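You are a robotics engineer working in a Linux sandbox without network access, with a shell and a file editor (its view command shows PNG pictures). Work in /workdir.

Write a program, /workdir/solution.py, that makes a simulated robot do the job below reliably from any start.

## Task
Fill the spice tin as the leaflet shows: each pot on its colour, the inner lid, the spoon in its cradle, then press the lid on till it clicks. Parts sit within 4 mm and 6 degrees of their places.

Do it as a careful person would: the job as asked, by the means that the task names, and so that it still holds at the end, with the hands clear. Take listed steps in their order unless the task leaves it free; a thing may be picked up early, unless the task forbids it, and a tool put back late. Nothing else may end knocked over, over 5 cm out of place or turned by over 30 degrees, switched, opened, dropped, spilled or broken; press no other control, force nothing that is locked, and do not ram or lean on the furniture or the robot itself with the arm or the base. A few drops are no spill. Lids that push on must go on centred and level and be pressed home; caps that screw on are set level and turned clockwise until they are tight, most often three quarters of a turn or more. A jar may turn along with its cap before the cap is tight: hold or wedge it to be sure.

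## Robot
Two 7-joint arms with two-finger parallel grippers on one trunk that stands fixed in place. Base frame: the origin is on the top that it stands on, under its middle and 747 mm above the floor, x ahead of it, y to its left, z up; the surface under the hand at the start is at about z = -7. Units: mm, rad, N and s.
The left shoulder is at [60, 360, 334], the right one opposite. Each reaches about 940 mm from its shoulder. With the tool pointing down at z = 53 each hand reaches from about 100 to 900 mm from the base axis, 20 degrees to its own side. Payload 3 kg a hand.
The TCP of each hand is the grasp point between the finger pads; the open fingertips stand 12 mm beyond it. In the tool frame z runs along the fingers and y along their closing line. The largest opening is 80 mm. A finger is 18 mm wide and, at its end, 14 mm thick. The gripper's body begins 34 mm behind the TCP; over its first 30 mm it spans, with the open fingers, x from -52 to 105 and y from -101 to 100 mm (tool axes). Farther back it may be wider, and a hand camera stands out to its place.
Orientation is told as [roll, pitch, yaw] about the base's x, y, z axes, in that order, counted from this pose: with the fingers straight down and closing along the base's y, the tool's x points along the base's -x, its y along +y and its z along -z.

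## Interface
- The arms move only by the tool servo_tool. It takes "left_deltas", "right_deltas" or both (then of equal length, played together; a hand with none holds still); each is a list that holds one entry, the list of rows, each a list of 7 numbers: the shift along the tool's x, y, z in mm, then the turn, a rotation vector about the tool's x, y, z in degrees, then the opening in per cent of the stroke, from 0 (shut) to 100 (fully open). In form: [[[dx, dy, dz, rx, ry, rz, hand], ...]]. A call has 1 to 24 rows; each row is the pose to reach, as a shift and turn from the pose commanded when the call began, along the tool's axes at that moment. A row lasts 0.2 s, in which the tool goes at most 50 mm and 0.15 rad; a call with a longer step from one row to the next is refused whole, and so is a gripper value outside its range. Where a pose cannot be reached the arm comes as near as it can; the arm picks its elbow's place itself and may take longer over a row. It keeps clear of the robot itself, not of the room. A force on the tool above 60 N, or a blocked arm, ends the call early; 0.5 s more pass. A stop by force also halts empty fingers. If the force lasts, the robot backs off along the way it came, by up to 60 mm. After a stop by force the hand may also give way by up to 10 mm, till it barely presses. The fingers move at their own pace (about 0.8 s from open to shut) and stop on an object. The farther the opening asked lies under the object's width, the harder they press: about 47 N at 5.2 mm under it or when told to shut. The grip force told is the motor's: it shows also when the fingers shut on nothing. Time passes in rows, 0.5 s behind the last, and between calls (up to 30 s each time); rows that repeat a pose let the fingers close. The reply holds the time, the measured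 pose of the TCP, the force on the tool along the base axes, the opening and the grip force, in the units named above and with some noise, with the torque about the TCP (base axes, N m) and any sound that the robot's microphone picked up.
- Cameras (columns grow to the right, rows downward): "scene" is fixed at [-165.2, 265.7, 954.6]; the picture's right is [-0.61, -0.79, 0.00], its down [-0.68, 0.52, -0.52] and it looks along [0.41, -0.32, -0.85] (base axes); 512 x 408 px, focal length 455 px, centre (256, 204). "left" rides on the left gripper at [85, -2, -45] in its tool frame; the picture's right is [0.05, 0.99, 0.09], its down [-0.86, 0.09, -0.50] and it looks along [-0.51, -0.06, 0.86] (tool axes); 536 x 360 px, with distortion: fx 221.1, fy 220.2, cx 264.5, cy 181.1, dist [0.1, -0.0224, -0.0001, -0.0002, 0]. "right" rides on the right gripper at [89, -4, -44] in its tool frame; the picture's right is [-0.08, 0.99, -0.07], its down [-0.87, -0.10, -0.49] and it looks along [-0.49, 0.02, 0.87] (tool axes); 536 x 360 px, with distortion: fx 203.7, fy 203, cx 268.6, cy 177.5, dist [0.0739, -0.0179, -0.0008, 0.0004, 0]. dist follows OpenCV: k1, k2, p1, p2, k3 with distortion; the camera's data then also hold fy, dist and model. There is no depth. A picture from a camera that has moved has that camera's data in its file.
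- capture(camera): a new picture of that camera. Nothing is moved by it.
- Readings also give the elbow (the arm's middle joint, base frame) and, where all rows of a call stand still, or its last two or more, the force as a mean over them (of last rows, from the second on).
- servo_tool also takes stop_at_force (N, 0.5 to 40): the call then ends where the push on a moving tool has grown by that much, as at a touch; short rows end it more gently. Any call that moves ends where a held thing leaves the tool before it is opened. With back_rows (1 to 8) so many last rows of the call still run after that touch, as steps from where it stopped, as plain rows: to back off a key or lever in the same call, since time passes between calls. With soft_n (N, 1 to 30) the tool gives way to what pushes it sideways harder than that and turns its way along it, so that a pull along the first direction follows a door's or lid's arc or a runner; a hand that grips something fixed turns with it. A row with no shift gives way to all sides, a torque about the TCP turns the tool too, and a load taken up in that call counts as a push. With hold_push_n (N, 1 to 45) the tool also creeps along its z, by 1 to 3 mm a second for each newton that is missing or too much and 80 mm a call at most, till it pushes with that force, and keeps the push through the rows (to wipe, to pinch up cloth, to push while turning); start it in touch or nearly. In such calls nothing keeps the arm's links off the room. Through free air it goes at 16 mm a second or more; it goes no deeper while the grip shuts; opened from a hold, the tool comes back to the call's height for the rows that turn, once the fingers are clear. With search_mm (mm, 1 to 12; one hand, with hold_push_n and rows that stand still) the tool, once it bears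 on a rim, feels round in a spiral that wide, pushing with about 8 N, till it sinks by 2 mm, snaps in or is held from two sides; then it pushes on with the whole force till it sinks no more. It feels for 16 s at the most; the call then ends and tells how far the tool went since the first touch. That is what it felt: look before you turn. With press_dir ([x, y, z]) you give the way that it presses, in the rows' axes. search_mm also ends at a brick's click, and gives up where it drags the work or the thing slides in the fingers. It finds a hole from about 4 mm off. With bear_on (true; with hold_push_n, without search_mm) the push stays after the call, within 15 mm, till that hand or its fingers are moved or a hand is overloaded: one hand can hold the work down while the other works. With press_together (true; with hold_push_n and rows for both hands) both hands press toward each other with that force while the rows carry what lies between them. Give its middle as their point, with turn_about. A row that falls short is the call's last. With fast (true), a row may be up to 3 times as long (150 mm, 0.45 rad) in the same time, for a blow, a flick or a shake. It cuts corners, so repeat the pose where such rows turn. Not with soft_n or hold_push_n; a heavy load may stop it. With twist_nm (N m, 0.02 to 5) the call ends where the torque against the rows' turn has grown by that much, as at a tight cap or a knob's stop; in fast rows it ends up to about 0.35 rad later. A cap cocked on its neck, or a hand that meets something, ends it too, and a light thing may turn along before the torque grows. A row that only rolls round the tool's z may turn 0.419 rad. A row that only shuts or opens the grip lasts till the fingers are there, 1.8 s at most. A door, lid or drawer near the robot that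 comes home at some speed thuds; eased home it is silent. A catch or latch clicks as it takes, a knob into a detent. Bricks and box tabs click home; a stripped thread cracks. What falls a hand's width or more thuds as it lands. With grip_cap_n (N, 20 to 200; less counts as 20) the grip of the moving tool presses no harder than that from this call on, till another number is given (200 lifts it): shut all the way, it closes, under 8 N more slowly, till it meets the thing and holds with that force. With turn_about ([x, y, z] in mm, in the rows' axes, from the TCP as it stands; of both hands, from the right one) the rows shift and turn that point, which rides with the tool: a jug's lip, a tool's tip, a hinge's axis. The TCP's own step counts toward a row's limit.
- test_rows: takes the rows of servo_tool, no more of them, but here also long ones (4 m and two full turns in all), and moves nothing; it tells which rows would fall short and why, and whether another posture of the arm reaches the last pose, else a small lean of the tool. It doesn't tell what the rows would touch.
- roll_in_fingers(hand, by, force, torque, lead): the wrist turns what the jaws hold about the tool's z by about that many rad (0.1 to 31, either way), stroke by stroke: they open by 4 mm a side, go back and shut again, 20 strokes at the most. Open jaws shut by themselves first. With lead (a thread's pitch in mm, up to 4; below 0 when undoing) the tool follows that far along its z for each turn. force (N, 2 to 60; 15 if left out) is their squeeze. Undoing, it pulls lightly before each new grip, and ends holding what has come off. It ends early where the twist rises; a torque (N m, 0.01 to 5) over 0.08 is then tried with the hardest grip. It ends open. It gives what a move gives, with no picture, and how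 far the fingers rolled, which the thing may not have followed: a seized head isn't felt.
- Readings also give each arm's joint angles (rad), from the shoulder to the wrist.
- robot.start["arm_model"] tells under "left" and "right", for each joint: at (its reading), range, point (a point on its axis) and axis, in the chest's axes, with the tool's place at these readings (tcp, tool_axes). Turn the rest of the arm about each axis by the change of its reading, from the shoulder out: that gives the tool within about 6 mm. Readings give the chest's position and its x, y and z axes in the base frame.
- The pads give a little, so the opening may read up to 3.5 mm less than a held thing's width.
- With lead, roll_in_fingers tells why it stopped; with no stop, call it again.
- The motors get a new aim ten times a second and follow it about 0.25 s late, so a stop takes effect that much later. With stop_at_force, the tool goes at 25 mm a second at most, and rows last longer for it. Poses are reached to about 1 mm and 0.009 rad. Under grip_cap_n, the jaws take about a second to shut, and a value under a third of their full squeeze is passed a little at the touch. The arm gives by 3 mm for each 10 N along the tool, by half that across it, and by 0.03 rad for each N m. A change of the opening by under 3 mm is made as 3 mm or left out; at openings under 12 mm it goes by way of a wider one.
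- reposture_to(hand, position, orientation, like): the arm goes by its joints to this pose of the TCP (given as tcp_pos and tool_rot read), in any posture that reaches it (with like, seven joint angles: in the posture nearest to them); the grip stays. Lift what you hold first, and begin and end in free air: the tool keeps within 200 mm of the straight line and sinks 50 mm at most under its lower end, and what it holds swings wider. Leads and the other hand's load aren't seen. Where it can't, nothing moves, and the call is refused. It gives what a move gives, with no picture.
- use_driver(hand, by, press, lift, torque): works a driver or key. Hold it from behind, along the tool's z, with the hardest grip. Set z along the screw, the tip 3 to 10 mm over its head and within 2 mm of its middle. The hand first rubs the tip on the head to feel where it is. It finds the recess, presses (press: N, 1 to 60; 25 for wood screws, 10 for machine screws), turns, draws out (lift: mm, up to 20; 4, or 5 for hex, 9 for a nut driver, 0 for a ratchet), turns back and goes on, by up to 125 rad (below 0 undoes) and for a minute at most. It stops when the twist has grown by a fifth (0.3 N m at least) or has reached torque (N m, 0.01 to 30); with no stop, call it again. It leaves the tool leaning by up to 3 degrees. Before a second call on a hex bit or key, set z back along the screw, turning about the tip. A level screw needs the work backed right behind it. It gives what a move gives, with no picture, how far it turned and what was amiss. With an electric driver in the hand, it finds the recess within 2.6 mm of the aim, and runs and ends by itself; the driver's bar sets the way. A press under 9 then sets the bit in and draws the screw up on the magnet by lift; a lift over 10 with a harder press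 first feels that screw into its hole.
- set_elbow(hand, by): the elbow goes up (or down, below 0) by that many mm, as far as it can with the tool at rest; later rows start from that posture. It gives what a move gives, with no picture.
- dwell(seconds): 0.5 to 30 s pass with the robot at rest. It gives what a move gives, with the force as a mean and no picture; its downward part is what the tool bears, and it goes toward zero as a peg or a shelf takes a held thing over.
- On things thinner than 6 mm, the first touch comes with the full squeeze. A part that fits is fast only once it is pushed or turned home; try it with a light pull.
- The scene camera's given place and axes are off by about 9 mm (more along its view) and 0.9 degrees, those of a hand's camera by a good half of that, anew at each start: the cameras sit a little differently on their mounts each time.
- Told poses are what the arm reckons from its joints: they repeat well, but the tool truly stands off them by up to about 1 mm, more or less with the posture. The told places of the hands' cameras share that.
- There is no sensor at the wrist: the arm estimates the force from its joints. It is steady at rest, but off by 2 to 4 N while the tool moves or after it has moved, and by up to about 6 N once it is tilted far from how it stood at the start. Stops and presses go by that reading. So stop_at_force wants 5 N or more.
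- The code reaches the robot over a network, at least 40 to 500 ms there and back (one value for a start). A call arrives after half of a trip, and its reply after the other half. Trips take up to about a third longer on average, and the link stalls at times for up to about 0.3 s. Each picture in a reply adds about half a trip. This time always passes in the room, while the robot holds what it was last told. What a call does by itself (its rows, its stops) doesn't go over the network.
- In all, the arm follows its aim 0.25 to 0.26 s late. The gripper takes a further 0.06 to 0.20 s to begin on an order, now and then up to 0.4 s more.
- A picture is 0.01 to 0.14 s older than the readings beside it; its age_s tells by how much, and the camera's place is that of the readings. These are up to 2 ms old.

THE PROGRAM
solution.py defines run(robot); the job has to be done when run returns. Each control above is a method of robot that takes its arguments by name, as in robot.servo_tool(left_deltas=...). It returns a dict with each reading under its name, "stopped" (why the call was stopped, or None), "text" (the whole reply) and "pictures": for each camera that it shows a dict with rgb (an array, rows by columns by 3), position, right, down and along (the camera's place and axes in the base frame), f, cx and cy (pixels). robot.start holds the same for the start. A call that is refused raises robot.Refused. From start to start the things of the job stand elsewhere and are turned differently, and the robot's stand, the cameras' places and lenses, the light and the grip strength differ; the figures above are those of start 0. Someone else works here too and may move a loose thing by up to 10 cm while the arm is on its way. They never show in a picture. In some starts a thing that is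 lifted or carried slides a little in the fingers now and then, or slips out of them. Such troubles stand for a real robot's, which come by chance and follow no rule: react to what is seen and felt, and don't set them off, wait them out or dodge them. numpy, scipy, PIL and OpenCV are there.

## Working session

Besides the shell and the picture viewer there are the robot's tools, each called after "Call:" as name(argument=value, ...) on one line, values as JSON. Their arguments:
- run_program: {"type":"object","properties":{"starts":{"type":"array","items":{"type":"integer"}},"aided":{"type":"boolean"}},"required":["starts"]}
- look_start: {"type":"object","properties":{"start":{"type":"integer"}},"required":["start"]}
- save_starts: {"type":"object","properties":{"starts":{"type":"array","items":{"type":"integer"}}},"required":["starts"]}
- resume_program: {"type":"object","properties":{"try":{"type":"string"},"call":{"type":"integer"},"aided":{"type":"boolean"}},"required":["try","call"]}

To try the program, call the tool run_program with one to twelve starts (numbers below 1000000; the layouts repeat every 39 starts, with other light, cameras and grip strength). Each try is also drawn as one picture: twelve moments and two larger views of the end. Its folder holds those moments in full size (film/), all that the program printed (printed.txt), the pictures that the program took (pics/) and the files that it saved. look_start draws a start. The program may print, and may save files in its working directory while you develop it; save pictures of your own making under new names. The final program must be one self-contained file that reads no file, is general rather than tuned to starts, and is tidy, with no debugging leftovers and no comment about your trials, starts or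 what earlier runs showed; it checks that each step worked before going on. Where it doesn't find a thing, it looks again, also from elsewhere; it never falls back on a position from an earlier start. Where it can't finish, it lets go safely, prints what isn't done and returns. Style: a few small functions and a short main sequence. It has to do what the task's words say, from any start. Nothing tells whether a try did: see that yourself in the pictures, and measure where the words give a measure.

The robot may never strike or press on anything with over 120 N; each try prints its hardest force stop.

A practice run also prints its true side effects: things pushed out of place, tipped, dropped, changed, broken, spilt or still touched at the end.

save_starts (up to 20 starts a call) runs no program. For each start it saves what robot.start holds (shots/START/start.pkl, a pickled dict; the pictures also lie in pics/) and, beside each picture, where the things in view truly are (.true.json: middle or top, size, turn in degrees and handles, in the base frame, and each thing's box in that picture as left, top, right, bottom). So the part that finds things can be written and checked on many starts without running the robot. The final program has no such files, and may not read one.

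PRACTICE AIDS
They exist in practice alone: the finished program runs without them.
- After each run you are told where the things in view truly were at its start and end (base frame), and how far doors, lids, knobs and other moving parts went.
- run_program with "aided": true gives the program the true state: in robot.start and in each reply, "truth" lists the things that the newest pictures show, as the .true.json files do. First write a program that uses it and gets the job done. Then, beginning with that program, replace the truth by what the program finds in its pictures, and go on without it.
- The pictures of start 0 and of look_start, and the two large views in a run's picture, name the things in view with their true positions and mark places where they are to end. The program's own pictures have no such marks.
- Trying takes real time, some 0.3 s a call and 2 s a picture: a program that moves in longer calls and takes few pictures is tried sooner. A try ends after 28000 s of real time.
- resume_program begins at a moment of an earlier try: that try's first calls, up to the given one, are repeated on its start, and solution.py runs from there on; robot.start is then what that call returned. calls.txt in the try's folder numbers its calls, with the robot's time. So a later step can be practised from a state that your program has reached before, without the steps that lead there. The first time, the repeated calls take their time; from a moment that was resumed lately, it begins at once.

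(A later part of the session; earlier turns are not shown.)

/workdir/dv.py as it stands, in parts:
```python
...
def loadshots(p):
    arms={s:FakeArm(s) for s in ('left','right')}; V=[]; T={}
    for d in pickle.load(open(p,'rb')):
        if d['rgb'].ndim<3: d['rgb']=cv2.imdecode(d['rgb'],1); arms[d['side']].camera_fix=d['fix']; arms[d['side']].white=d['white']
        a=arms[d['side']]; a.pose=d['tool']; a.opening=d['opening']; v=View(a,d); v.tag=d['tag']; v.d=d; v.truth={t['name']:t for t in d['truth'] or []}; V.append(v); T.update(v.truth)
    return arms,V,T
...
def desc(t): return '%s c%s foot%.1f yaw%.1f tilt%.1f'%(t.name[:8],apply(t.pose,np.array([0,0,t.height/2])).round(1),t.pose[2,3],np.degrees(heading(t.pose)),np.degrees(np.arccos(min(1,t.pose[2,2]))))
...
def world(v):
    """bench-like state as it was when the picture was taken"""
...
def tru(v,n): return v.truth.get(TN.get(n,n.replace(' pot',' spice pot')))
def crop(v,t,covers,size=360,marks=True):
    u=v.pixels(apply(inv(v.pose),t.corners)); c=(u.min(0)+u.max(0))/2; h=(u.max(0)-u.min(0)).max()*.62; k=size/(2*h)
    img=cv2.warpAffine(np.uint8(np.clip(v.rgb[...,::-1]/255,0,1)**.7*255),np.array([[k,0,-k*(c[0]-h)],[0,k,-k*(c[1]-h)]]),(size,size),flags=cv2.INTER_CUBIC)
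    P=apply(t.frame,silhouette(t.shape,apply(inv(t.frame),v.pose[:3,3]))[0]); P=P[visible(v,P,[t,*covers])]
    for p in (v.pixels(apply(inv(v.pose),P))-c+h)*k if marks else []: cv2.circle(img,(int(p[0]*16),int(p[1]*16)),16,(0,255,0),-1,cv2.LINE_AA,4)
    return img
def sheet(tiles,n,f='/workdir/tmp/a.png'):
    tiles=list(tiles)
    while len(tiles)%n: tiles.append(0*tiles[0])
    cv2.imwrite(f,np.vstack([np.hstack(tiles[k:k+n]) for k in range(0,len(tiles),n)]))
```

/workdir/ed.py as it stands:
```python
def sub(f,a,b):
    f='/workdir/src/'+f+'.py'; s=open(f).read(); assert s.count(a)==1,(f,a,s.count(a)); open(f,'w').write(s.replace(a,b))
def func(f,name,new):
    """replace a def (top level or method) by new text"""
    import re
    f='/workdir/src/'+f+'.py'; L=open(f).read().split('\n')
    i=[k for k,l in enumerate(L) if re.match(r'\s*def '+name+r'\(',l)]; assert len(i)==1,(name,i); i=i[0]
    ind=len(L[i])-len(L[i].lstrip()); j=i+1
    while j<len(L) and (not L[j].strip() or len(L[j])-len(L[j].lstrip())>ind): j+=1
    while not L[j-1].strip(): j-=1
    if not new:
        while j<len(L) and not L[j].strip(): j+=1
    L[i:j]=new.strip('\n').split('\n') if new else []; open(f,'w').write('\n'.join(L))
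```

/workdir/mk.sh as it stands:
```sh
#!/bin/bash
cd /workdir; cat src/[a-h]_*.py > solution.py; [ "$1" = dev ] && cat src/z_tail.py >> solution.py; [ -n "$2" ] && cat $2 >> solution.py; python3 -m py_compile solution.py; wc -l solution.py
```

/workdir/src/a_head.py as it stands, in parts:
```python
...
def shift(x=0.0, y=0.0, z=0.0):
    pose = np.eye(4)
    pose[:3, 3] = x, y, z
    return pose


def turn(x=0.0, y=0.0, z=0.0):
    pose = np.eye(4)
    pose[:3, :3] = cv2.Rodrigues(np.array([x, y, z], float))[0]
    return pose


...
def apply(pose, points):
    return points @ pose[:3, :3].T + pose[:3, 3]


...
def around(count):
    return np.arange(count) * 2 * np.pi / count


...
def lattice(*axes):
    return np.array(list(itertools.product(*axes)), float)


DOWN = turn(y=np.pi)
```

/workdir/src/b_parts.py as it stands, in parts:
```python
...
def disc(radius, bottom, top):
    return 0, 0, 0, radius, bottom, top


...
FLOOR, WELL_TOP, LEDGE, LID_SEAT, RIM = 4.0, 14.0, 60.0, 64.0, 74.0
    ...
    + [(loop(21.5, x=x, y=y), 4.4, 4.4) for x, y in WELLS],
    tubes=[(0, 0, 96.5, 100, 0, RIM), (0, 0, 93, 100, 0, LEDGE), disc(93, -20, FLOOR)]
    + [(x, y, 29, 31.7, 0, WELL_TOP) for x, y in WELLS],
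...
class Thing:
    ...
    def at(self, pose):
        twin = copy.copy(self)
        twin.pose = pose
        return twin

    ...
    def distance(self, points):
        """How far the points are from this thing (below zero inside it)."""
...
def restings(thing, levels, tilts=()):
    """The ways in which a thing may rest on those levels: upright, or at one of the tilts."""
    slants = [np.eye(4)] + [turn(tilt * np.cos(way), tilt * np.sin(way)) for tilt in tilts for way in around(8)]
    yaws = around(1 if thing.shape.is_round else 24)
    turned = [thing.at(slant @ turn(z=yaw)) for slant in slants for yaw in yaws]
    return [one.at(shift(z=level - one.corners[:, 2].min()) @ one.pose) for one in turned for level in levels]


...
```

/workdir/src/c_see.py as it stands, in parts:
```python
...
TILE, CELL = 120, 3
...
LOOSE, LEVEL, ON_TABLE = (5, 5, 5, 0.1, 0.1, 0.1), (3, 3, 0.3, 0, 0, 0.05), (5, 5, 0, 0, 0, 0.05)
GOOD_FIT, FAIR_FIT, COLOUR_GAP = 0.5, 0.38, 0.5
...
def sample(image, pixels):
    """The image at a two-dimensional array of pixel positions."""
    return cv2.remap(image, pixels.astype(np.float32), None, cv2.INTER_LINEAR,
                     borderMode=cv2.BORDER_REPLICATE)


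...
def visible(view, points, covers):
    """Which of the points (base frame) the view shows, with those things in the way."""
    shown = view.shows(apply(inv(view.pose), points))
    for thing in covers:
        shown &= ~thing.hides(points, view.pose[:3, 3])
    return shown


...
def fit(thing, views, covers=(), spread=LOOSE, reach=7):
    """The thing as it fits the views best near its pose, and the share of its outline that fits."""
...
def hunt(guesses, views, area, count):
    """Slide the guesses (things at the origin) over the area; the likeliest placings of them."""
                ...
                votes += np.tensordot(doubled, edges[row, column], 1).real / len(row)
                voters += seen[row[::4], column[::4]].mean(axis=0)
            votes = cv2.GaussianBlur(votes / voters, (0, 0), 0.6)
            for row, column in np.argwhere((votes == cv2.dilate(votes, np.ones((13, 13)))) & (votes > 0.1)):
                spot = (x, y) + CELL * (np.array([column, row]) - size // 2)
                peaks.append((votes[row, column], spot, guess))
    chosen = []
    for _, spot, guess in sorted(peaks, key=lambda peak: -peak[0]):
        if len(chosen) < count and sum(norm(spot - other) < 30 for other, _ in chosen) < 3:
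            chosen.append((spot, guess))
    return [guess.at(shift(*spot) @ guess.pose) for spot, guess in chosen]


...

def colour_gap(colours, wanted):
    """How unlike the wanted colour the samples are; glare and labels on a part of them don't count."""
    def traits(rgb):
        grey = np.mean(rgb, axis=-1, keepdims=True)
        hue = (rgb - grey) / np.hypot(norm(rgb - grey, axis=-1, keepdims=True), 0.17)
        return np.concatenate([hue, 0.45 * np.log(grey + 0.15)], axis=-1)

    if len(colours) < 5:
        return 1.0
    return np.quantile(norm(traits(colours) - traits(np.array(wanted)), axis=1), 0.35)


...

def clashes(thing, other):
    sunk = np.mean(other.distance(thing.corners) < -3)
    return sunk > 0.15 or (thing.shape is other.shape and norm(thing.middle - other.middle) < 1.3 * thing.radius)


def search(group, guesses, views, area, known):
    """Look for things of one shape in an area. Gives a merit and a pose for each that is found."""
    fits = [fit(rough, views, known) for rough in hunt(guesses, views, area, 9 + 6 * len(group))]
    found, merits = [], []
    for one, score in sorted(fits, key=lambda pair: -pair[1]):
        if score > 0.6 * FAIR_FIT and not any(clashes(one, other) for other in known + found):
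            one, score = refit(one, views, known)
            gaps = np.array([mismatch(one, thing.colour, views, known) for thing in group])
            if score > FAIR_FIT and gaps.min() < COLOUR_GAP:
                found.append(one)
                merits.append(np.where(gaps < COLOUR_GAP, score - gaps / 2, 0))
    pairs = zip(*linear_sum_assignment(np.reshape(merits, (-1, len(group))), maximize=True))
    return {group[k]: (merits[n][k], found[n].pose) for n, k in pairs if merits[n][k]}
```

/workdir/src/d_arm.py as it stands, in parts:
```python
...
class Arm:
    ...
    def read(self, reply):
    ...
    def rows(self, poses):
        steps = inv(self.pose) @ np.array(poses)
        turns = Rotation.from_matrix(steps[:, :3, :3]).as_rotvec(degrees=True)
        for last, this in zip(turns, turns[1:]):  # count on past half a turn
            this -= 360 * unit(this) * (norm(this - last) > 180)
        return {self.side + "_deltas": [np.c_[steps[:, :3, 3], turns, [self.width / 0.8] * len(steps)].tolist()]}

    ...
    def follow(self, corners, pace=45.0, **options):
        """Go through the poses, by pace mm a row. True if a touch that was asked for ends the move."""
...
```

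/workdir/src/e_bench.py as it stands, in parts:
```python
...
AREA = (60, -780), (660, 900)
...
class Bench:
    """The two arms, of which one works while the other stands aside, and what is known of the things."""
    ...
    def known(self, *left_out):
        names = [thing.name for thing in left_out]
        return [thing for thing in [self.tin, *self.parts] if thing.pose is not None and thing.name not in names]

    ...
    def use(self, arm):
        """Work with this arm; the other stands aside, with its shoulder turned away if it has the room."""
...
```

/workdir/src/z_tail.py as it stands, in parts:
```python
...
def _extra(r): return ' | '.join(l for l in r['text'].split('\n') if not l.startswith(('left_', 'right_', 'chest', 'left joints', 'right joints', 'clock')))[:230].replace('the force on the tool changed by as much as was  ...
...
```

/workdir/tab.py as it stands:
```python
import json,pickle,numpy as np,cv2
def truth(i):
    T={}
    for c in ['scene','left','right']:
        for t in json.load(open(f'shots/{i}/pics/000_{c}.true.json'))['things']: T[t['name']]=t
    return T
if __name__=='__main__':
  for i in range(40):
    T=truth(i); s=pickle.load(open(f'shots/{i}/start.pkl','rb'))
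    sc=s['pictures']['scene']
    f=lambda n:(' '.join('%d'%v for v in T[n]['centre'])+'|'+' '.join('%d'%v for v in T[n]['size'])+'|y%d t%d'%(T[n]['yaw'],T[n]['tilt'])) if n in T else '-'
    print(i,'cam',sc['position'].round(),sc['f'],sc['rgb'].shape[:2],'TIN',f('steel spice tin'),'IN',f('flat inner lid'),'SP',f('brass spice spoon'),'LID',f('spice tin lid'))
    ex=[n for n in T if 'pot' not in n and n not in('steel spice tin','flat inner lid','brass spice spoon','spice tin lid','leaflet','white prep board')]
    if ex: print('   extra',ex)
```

```bash
cd /workdir && python3 - <<'E'
from tab import truth
import numpy as np
print([(i,)+tuple(int(v) for v in truth(i)['steel spice tin']['centre'][:2])+(int(truth(i)['steel spice tin']['yaw']),) for i in range(39) if 'steel spice tin' in truth(i)])
E
cat > tmp/x1.py <<'E'
def _run(robot):
    b=Bench(robot); L,R=b.arms
    b.layout=shift(306,429,6)@turn(z=-np.pi/2); b.use(R)
    def show(tag,r): print(tag,r['clock'],'tcp',np.array(r['right_tcp_pos']),'E',np.array(r['right_elbow'])-R.shoulder,'q',np.array(r['right_joint angles']).round(2).tolist(),_extra(r))
    def go(p,rot,like):
        show('repos',R.read(robot.reposture_to(hand='right',position=p,orientation=np.radians(rot).tolist(),like=like)))
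    def pose(p,rot):
        m=shift(*p); m[:3,:3]=Rotation.from_euler('xyz',rot,degrees=True).as_matrix()@DOWN[:3,:3]; return m
    end=pose([225,-60,200],[-6,-18,155])
    for mode in range(3):
        go([303,354,260],[0,-9,88],[0.7,0.8,0.7,1.4,-0.6,1,0])
        if mode: show('elbow',R.read(robot.set_elbow(hand='right',by=300)))
        route=R.route(R.pose,end)
        if mode==0: print(robot.test_rows(**R.rows(route)))
        for k in (2,4,6):
            R.follow(route[k-2:k]); r=robot.dwell(seconds=.5); show('  step',r)
            if mode==2: r=R.read(robot.set_elbow(hand='right',by=300)); show('  elbow',r)
            if r['right_elbow'][1]<-400: break
    show('  elbow',R.read(robot.set_elbow(hand='right',by=300)))
E
./mk.sh dev tmp/x1.py
```

```text
[(0, 331, -82, -88), (1, 298, -68, -90), (2, 293, -61, -87), (4, 312, -98, -95), (5, 345, 161, -95), (6, 348, -40, -92), (8, 338, -8, -85), (9, 331, -28, -90), (10, 331, 8, -89), (11, 316, -91, -93), (12, 331, -38, -89), (13, 324, -78, -91), (15, 302, 319, -88), (16, 324, -58, -86), (18, 337, -74, -94), (19, 320, -39, -85), (20, 320, -48, -83), (21, 299, -92, -91), (22, 302, -6, -91), (23, 259, -52, -84), (24, 323, 306, -88), (25, 333, -68, -92), (27, 306, 429, -91), (29, 332, 190, -90), (30, 327, -51, -88), (31, 306, 260, -86), (33, 330, -49, -90), (34, 350, 342, -92), (35, 295, 349, -89), (37, 310, -66, -84), (38, 301, -82, -95)]
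1197 solution.py
```

Call:
run_program(starts=[27], aided=true)

```text
start 27: the program ran to its end; ended at 43 s after 27 calls; force stops 0; side effects: none; picture: runs/016_start27/film.png
truly, at the start (base frame, mm): yellow spice pot middle [236.0, 731.0, 34.0], turned -42.0 degrees; red spice pot middle [411.0, 572.0, 34.0], turned 106.0 degrees; green spice pot middle [449.0, 658.0, 34.0], turned 114.0 degrees; black spice pot middle [319.0, 817.0, 23.0], turned 178.0 degrees; blue spice pot middle [228.0, 611.0, 34.0], turned 103.0 degrees; orange spice pot middle [439.0, 755.0, 34.0], turned 120.0 degrees; purple spice pot middle [352.0, 687.0, 34.0], turned 80.0 degrees; flat inner lid middle [418.0, 227.0, 16.0], turned 73.0 degrees; brass spice spoon middle [222.0, 221.0, 17.0], turned -91.0 degrees; spice tin lid middle [238.0, -32.0, 28.0], turned 26.0 degrees; steel spice tin middle [306.0, 429.0, 45.0], turned -91.0 degrees; white prep board middle [335.0, 349.0, 4.0], turned -91.0 degrees; leaflet middle [620.0, 346.0, 128.0], turned -91.0 degrees
truly, at the end (base frame, mm): yellow spice pot middle [236.0, 731.0, 34.0], turned -42.0 degrees; red spice pot middle [411.0, 572.0, 34.0], turned 106.0 degrees; green spice pot middle [449.0, 658.0, 34.0], turned 114.0 degrees; black spice pot middle [319.0, 817.0, 23.0], turned 178.0 degrees; blue spice pot middle [228.0, 611.0, 34.0], turned 103.0 degrees; orange spice pot middle [439.0, 755.0, 34.0], turned 120.0 degrees; purple spice pot middle [352.0, 687.0, 34.0], turned 80.0 degrees; flat inner lid middle [418.0, 227.0, 16.0], turned 73.0 degrees; brass spice spoon middle [222.0, 221.0, 17.0], turned -91.0 degrees; spice tin lid middle [238.0, -32.0, 28.0], turned 26.0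 degrees; green t-shirt middle [394.0, -317.0, -2.0], its own corners (two of the hem, then the upper outer ends) [[241.0, -520.0, -3.0], [542.0, -523.0, -2.0], [625.0, -218.0, -2.0], [164.0, -213.0, -2.0]], the middle of its top edge [395.0, -136.0, -3.0], 100% lying open
'steel spice tin', 'centre': [306.0, 429.0, 45.0], 'size': [210.0, 210.0, 78.0], 'yaw': -91.0, 'tilt': 0, 'foot_top_z': [7.0, 84.0]}, {'name': 'white prep board', 'centre': [335.0, 349.0, 4.0], 'size': [873.0, 331.0, 18.0], 'yaw': -91.0, 'tilt': 0, 'foot_top_z': [-5.0, 13.0]}, {'name': 'leaflet', 'centre': [620.0, 346.0, 128.0], 'size': [420.0, 193.0, 265.0], 'yaw': -91.0, 'tilt': 0, 'foot_top_z': [-5.0, 261.0]}], 'pictures': {}}
  step 8.4 tcp [262.3 136.6 239.8] E [ 94.1  61.  307.1] q [-0.24, 0.2, 1.4, 2.32, -0.09, 0.66, -0.7] 
  step 11.2 tcp [239.6  17.4 220.3] E [133.1 -68.1 290.9] q [-1.0, 0.52, 1.99, 2.68, -0.41, 0.65, -0.95] 
repos 14.9 tcp [303.1 353.8 260.2] E [166.1 213.9 181.9] q [0.7, 0.78, 0.77, 1.35, -0.54, 1.06, -0.04] 
elbow 16.2 tcp [303.2 354.1 259.6] E [137.4 222.1 195.8] q [0.87, 0.7, 0.5, 1.37, -0.32, 1.01, -0.14] right hand out of reach, approached as far as the arm can: row 1
  step 19.4 tcp [260.8 136.8 239.9] E [ 45.2  81.9 312.8] q [0.44, 0.04, 0.72, 2.32, 0.18, 0.66, -0.89] 
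  step 22.1 tcp [239.4  17.1 221.1] E [-41.   29.  322.9] q [0.51, -0.28, 0.58, 2.66, 0.6, 0.72, -1.69] 
  step 24.9 tcp [224.5 -59.4 199.9] E [-69.1 -10.9 318.9] q [0.62, -0.43, 0.38, 2.87, 0.74, 0.76, -2.28] 
repos 28.9 tcp [303.3 354.5 259.5] E [165.  215.1 182.1] q [0.71, 0.78, 0.76, 1.35, -0.54, 1.07, -0.04] 
elbow 30.2 tcp [303.  354.  259.2] E [135.  223.1 195.9] q [0.87, 0.7, 0.49, 1.36, -0.31, 1.01, -0.14] right hand out of reach, approached as far as the arm can: row 1
  step 33.3 tcp [262.9 136.8 239.6] E [ 47.2  81.8 312.8] q [0.41, 0.05, 0.75, 2.32, 0.17, 0.66, -0.89] 
  elbow 34.4 tcp [262.9 136.8 239.6] E [ 47.2  81.8 312.8] q [0.41, 0.05, 0.75, 2.32, 0.17, 0.66, -0.89] right hand out of reach, approached as far as the arm can: row 1
  step 37.1 tcp [239.   16.6 219.6] E [-44.   29.9 321.9] q [0.49, -0.29, 0.61, 2.67, 0.63, 0.71, -1.71] 
  elbow 38.1 tcp [239.   16.6 219.6] E [-44.   29.9 321.9] q [0.49, -0.29, 0.61, 2.67, 0.63, 0.71, -1.71] right hand out of reach, approached as far as the arm can: row 1
  step 40.9 tcp [225.7 -60.  199.9] E [-72.   -9.  319.1] q [0.6, -0.44, 0.41, 2.87, 0.75, 0.77, -2.29] 
  elbow 41.9 tcp [225.7 -60.  199.9] E [-72.   -9.  319.1] q [0.6, -0.44, 0.41, 2.87, 0.75, 0.77, -2.29] right hand out of reach, approached as far as the arm can: row 1
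  elbow 42.9 tcp [225.7 -60.1 199.9] E [-72.   -9.  319.1] q [0.6, -0.44, 0.41, 2.87, 0.75, 0.77, -2.29] right hand out of reach, approached as far as the arm can: row 1
```

```bash
cd /workdir && cp -r src src_bak16 && python3 - <<'E'
from ed import *
# ---- seeing
func('c_see','colour_gap','''
def colour_gaps(colours, wanted):
    """How unlike the wanted colour each of the colours is, in hue and in lightness."""
    def traits(rgb):
        grey = np.mean(rgb, axis=-1, keepdims=True)
        hue = (rgb - grey) / np.hypot(norm(rgb - grey, axis=-1, keepdims=True), 0.17)
        return np.concatenate([hue, 0.45 * np.log(grey + 0.15)], axis=-1)

    return norm(traits(colours) - traits(np.array(wanted)), axis=-1)


def colour_gap(colours, wanted):
    """The same for samples of one thing; glare and labels on a part of them don't count."""
    return np.quantile(colour_gaps(colours, wanted), 0.35) if len(colours) > 4 else 1.0


def colour_spots(colour, views, area, heights, covers):
    """The few places over the area that the views agree to show in that colour, best first."""
    points = lattice(*(np.arange(first, last, 10) for first, last in zip(*area)), heights)
    votes, voters = 0, 1.0
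    for view in views:
        likeness = cv2.GaussianBlur(np.exp(-(colour_gaps(view.rgb / view.arm.white, colour) / 0.4) ** 2), (0, 0), 8)
        pixels, seen = view.pixels(apply(inv(view.pose), points)), visible(view, points, covers)
        votes, voters = votes + seen * sample(likeness, pixels.reshape(-1, len(heights), 2)).ravel(), voters + seen
    for _ in range(4):
        spot = points[np.argmax(votes / voters)]
        votes[norm(points - spot, axis=1) < 50] = 0
        yield spot
''')
sub('b_parts','disc(93, -20, FLOOR)','disc(93, -60, FLOOR)')
sub('b_parts','''    slants = [np.eye(4)] + [turn(tilt * np.cos(way), tilt * np.sin(way)) for tilt in tilts for way in around(8)]
''','''    slants = [np.eye(4)] + [turn(tilt * np.cos(way), tilt * np.sin(way))
                            for tilt in tilts for way in around(int(6 + 18 * np.sin(tilt)))]
''')
E
cat > tmp/t10.py <<'E'
import sys; sys.path.insert(0,'/workdir')
from dv import *
arms,V,T=loadshots('runs/015_start4/shots.pkl')
for idx in ([21,22,23],[37,38,39],list(range(21,35))):
    b=world(V[idx[-1]]); th=b.T['purple pot']; views=[V[i] for i in idx]; cov=b.known(th); print(tru(V[21],'purple pot'),desc(b.tin))
    spot=np.array([319,-73.]); area=(spot-180,spot+180) if len(idx)<5 else AREA
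    t0=time.time()
    for s in colour_spots(th.colour,views,area,b.layout[2,3]+np.arange(12,85,9),cov):
        t1=time.time()
        g=restings(th,s[2]-np.array([18,26,34]),(0.3,0.6,0.9,1.25,1.57,1.9,2.4))
        r=search([th],g,views,(s[:2]-TILE/2,s[:2]),cov)
        print(s,len(g),[(round(m,2),desc(th.at(p))) for m,p in r.values()],round(t1-t0,1),round(time.time()-t1,1))
        if r and 'best' not in dir(): best=th.at(list(r.values())[0][1])
sheet([crop(V[i],best,cov,400) for i in (21,22,23)],3)
E
python3 tmp/t10.py
```

```text
{'name': 'purple spice pot', 'centre': [307.0, -156.0, 36.0], 'size': [59.0, 59.0, 57.0], 'yaw': 18.0, 'tilt': 90, 'foot_top_z': [-6.0, 78.0]} tin c[312.1 -97.8  42.3] foot2.3 yaw-95.2 tilt0.0
[309.   -93.    23.27] 405 [] 0.2 2.2
[ 299.   -173.     50.27] 405 [(np.float64(0.31), 'purple p c[ 306.6 -152.9   38.6] foot35.6 yaw-6.0 tilt83.9')] 2.4 3.5
[309.   -83.    77.27] 405 [] 6.0 4.0
[ 309.   -133.     86.27] 405 [] 10.0 3.7
{'name': 'purple spice pot', 'centre': [307.0, -156.0, 36.0], 'size': [59.0, 59.0, 57.0], 'yaw': 18.0, 'tilt': 90, 'foot_top_z': [-6.0, 78.0]} tin c[312.1 -97.8  42.3] foot2.3 yaw-95.2 tilt0.0
[ 309.   -103.     14.27] 405 [(np.float64(0.38), 'purple p c[311.9 -97.8  -1.4] foot-30.0 yaw0.0 tilt0.0')] 0.2 2.7
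[ 299.   -173.     50.27] 405 [] 2.9 3.6
[ 309.   -103.     68.27] 405 [(np.float64(0.23), 'purple p c[ 312.1 -100.7   28.3] foot49.3 yaw-0.6 tilt137.5')] 6.6 4.0
[ 329.   -193.     14.27] 405 [(np.float64(0.46), 'purple p c[ 306.3 -156.5   34.4] foot34.0 yaw-5.9 tilt89.2')] 10.6 3.0
{'name': 'purple spice pot', 'centre': [307.0, -156.0, 36.0], 'size': [59.0, 59.0, 57.0], 'yaw': 18.0, 'tilt': 90, 'foot_top_z': [-6.0, 78.0]} tin c[312.1 -97.8  42.3] foot2.3 yaw-95.2 tilt0.0
[ 310.   -100.     14.27] 405 [(np.float64(0.38), 'purple p c[312.1 -97.9  -0.5] foot-29.1 yaw0.0 tilt0.0')] 4.7 4.0
[ 300.   -170.     59.27] 405 [] 8.7 5.5
[ 310.   -190.     14.27] 405 [(np.float64(0.37), 'purple p c[ 306.9 -155.7   36.2] foot35.4 yaw-6.0 tilt88.4')] 14.3 4.7
[310.   -90.    68.27] 405 [] 18.9 6.2
```

View /workdir/tmp/a.png

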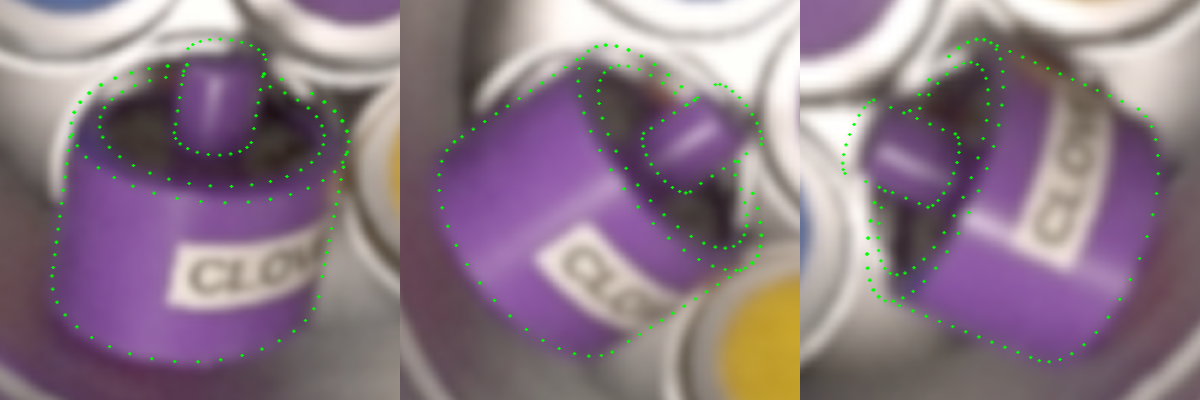

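```bash
cd /workdir && python3 - <<'E'
from ed import *
func('c_see','colour_spots','''
def colour_spots(colour, views, area, heights, covers):
    """The few places over the area that the views agree to show in that colour, best first."""
    points = lattice(*(np.arange(first, last, 10) for first, last in zip(*area)), heights)
    votes = np.zeros(len(points))
    for view in views:
        likeness = cv2.GaussianBlur(np.exp(-(colour_gaps(view.rgb / view.arm.white, colour) / 0.45) ** 4), (0, 0), 9)
        pixels = view.pixels(apply(inv(view.pose), points)).reshape(-1, len(heights), 2)
        votes += visible(view, points, covers) * (sample(likeness, pixels).ravel() - 0.2)
    for _ in range(4):
        spot = points[np.argmax(votes)]
        votes[norm((points - spot) * (1, 1, 0.5), axis=1) < 40] = -np.inf
        yield spot
''')
func('c_see','clashes','''
def clashes(thing, other):
    gaps = other.distance(thing.corners)
    is_twin = thing.shape is other.shape and norm(thing.middle - other.middle) < 1.3 * thing.radius
    return is_twin or np.mean(gaps < -3) > 0.15 or gaps.min() < -12
''')
sub('c_see','''        if len(chosen) < count and sum(norm(spot - other) < 30 for other, _ in chosen) < 3:
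''','''        rivals = sum(norm(spot - other) < 30 for other, _ in chosen)
        if len(chosen) < count and rivals < 3 + len(guesses) // 60 and np.all(spot < (right, far)):
''')
sub('c_see','''            if score > FAIR_FIT and gaps.min() < COLOUR_GAP:
''','''            if score > FAIR_FIT and gaps.min() < COLOUR_GAP and not any(clashes(one, other) for other in known):
''')
E
sed -i 's/(s\[:2\]-TILE\/2,s\[:2\])/(s[:2]-30,s[:2]+30)/' tmp/t10.py; sed -i 's/\[(round(m,2),desc(th.at(p))) for/[("%.2f mm%.2f"%(m,mismatch(th.at(p),th.colour,views,cov)),desc(th.at(p))) for/; s/; print(tru.*//' tmp/t10.py; python3 tmp/t10.py
```

```text
[ 299.   -173.     50.27] 405 [('0.27 mm0.26', 'purple p c[ 306.9 -154.2   36.8] foot59.6 yaw24.0 tilt143.2')] 0.2 2.5
[309.   -93.    23.27] 405 [] 2.7 1.8
[ 309.   -133.     86.27] 405 [] 4.5 2.4
[ 329.   -193.     14.27] 405 [('0.34 mm0.16', 'purple p c[ 306.7 -154.5   36.9] foot35.0 yaw-5.8 tilt86.2')] 7.0 2.1
[ 299.   -173.     41.27] 405 [('0.45 mm0.17', 'purple p c[ 306.3 -156.5   34.4] foot34.0 yaw-5.9 tilt89.2')] 0.2 2.9
[ 309.   -103.     14.27] 405 [] 3.1 1.9
[ 299.   -133.     86.27] 405 [] 5.0 3.2
[309.   -83.    86.27] 405 [] 8.3 3.9
[ 300.   -170.     59.27] 405 [('0.29 mm0.19', 'purple p c[ 306.3 -155.8   28. ] foot49.5 yaw13.2 tilt139.0')] 4.9 4.0
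[ 310.   -100.     14.27] 405 [] 8.9 3.0
[ 310.   -130.     86.27] 405 [] 11.9 4.3
[310.   -80.    86.27] 405 [] 16.3 3.5
```

```bash
cd /workdir && cat > tmp/t11.py <<'E'
import sys; sys.path.insert(0,'/workdir')
from dv import *
arms,V,T=loadshots('runs/015_start4/shots.pkl')
idx=[37,38,39]; b=world(V[idx[-1]]); th=b.T['purple pot']; views=[V[i] for i in idx]; cov=b.known(th)
s=np.array([299,-173,41.]); g=restings(th,s[2]-np.array([18,26,34]),(1.57,))
th.pose=list(search([th],g,views,(s[:2]-30,s[:2]+30),cov).values())[0][1]
tiles=[]
for i in (20,21,22,23,37,38,39):
    f,sc=fit(th,[V[i]],cov,LOOSE,3); print(i,round(sc,2),desc(f),V[i].pose[:3,3].round()); tiles.append(crop(V[i],th,cov,300))
f,sc=fit(th,[V[i] for i in (21,22,23)],cov,LOOSE,3); print(sc,desc(f))
sheet(tiles,4)
E
python3 tmp/t11.py
```

```text
20 0.64 purple p c[ 306.9 -157.3   35.3] foot34.5 yaw-6.5 tilt88.5 [336.  21. 229.]
21 0.47 purple p c[ 307.  -157.2   33.9] foot33.4 yaw-5.6 tilt89.0 [299. -23. 305.]
22 0.39 purple p c[ 306.3 -153.3   39.4] foot37.1 yaw-5.9 tilt85.5 [263. -50. 354.]
23 0.48 purple p c[ 306.3 -157.1   32.4] foot31.3 yaw-5.8 tilt87.8 [367. -35. 354.]
37 0.49 purple p c[ 306.6 -157.1   33.5] foot33.2 yaw-6.0 tilt89.4 [ 294. -106.  295.]
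38 0.53 purple p c[ 305.6 -155.1   35.7] foot34.3 yaw-6.2 tilt87.2 [269. -75. 343.]
39 0.62 purple p c[ 306.6 -156.2   36.5] foot36.2 yaw-6.0 tilt89.5 [ 348. -114.  345.]
0.42572663598431426 purple p c[ 307.  -155.8   35.5] foot34.4 yaw-5.6 tilt87.8
```

View /workdir/tmp/a.png

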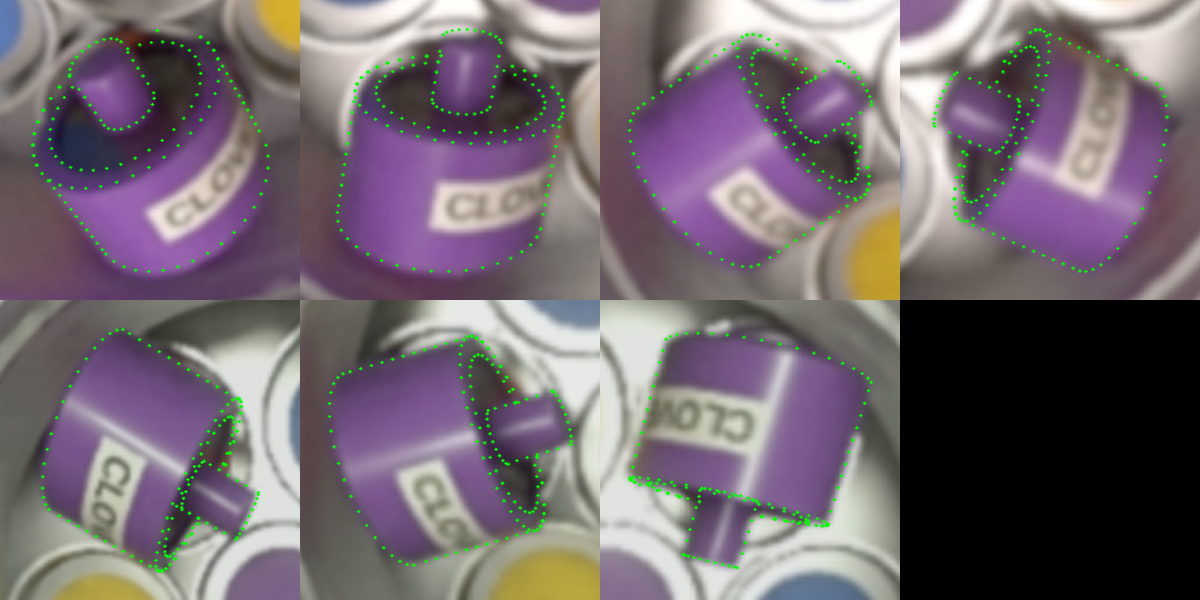

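```bash
cd /workdir && cat > tmp/t12.py <<'E'
import sys; sys.path.insert(0,'/workdir')
from dv import *
arms,V,T=loadshots('runs/015_start4/shots.pkl')
def tinted(v,c,k):
    w=copy.copy(v); like=np.exp(-(colour_gaps(v.rgb/v.arm.white,c)/0.6)**2)
    w.rgb=np.float32(v.rgb*(1-k)+k*(20+200*(1-like[...,None]))); w.tone=np.log(w.rgb+w.haze); return w
for idx in ([21,22,23],[20,21,22,23],[37,38,39],[53,54,55]):
    b=world(V[idx[-1]]); th=b.T['purple pot']; views=[V[i] for i in idx]; cov=b.known(th)
    s=np.array([299,-173.]); g=restings(th,b.layout[2,3]+np.array([-12,0,9,20,32,44]),(0.3,0.6,0.9,1.25,1.57,1.9,2.4))
    for k in (0,0.5,0.9):
        vs=[tinted(v,th.colour,k) for v in views]; t0=time.time()
        R=[]
        for r in hunt(g,vs,(s-30,s+30),15):
            f,sc=fit(r,vs,cov); f,sc=fit(f,vs,cov,reach=3); R.append('%s%.2f'%('*' if abs(f.pose[2,2])<.15 and f.pose[1,2]>.9 else '',sc))
        print(idx,k,' '.join(R),round(time.time()-t0))
E
python3 tmp/t12.py
```

```text
[21, 22, 23] 0 0.27 0.27 0.32 0.25 0.07 0.33 0.38 0.25 0.26 0.23 0.31 0.27 0.17 0.38 0.21 4
[21, 22, 23] 0.5 0.28 0.33 0.30 0.48 0.16 0.21 0.24 0.32 0.48 0.35 0.41 0.33 0.23 0.26 0.02 3
[21, 22, 23] 0.9 0.34 0.44 0.33 0.30 0.47 *0.50 0.34 0.34 *0.50 0.35 0.29 0.30 0.34 *0.50 0.46 3
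[20, 21, 22, 23] 0 *0.46 0.36 *0.44 0.23 0.23 0.25 *0.45 0.37 0.23 0.35 0.24 0.21 0.24 0.22 0.23 4
[20, 21, 22, 23] 0.5 *0.38 0.32 *0.52 *0.38 *0.51 0.22 *0.51 0.24 0.19 0.31 0.23 0.26 0.31 *0.52 0.26 5
[20, 21, 22, 23] 0.9 *0.51 0.31 *0.51 0.32 0.32 0.32 *0.53 0.32 *0.54 *0.53 0.25 0.16 0.25 *0.51 0.22 5
[37, 38, 39] 0 0.34 0.35 0.27 0.35 0.35 0.25 0.33 0.35 0.27 0.30 0.37 0.32 0.30 0.30 0.26 3
[37, 38, 39] 0.5 0.32 0.75 0.24 0.37 *0.54 0.17 0.40 0.74 *0.52 0.23 0.21 0.27 0.24 0.19 0.42 3
[37, 38, 39] 0.9 0.38 *0.50 0.67 0.34 *0.50 0.33 0.64 0.43 0.41 *0.50 0.36 0.41 0.23 0.42 0.26 3
[53, 54, 55] 0 0.36 0.36 0.35 0.32 0.35 0.31 0.37 0.37 0.33 0.28 0.30 0.23 0.33 0.30 0.31 4
[53, 54, 55] 0.5 0.35 0.73 0.24 0.18 0.26 *0.56 0.62 0.23 0.20 *0.56 0.17 0.23 0.25 0.21 0.39 4
[53, 54, 55] 0.9 0.38 0.38 *0.53 0.36 0.38 *0.53 0.36 0.44 0.41 0.37 0.26 0.24 0.43 0.39 0.25 4
```

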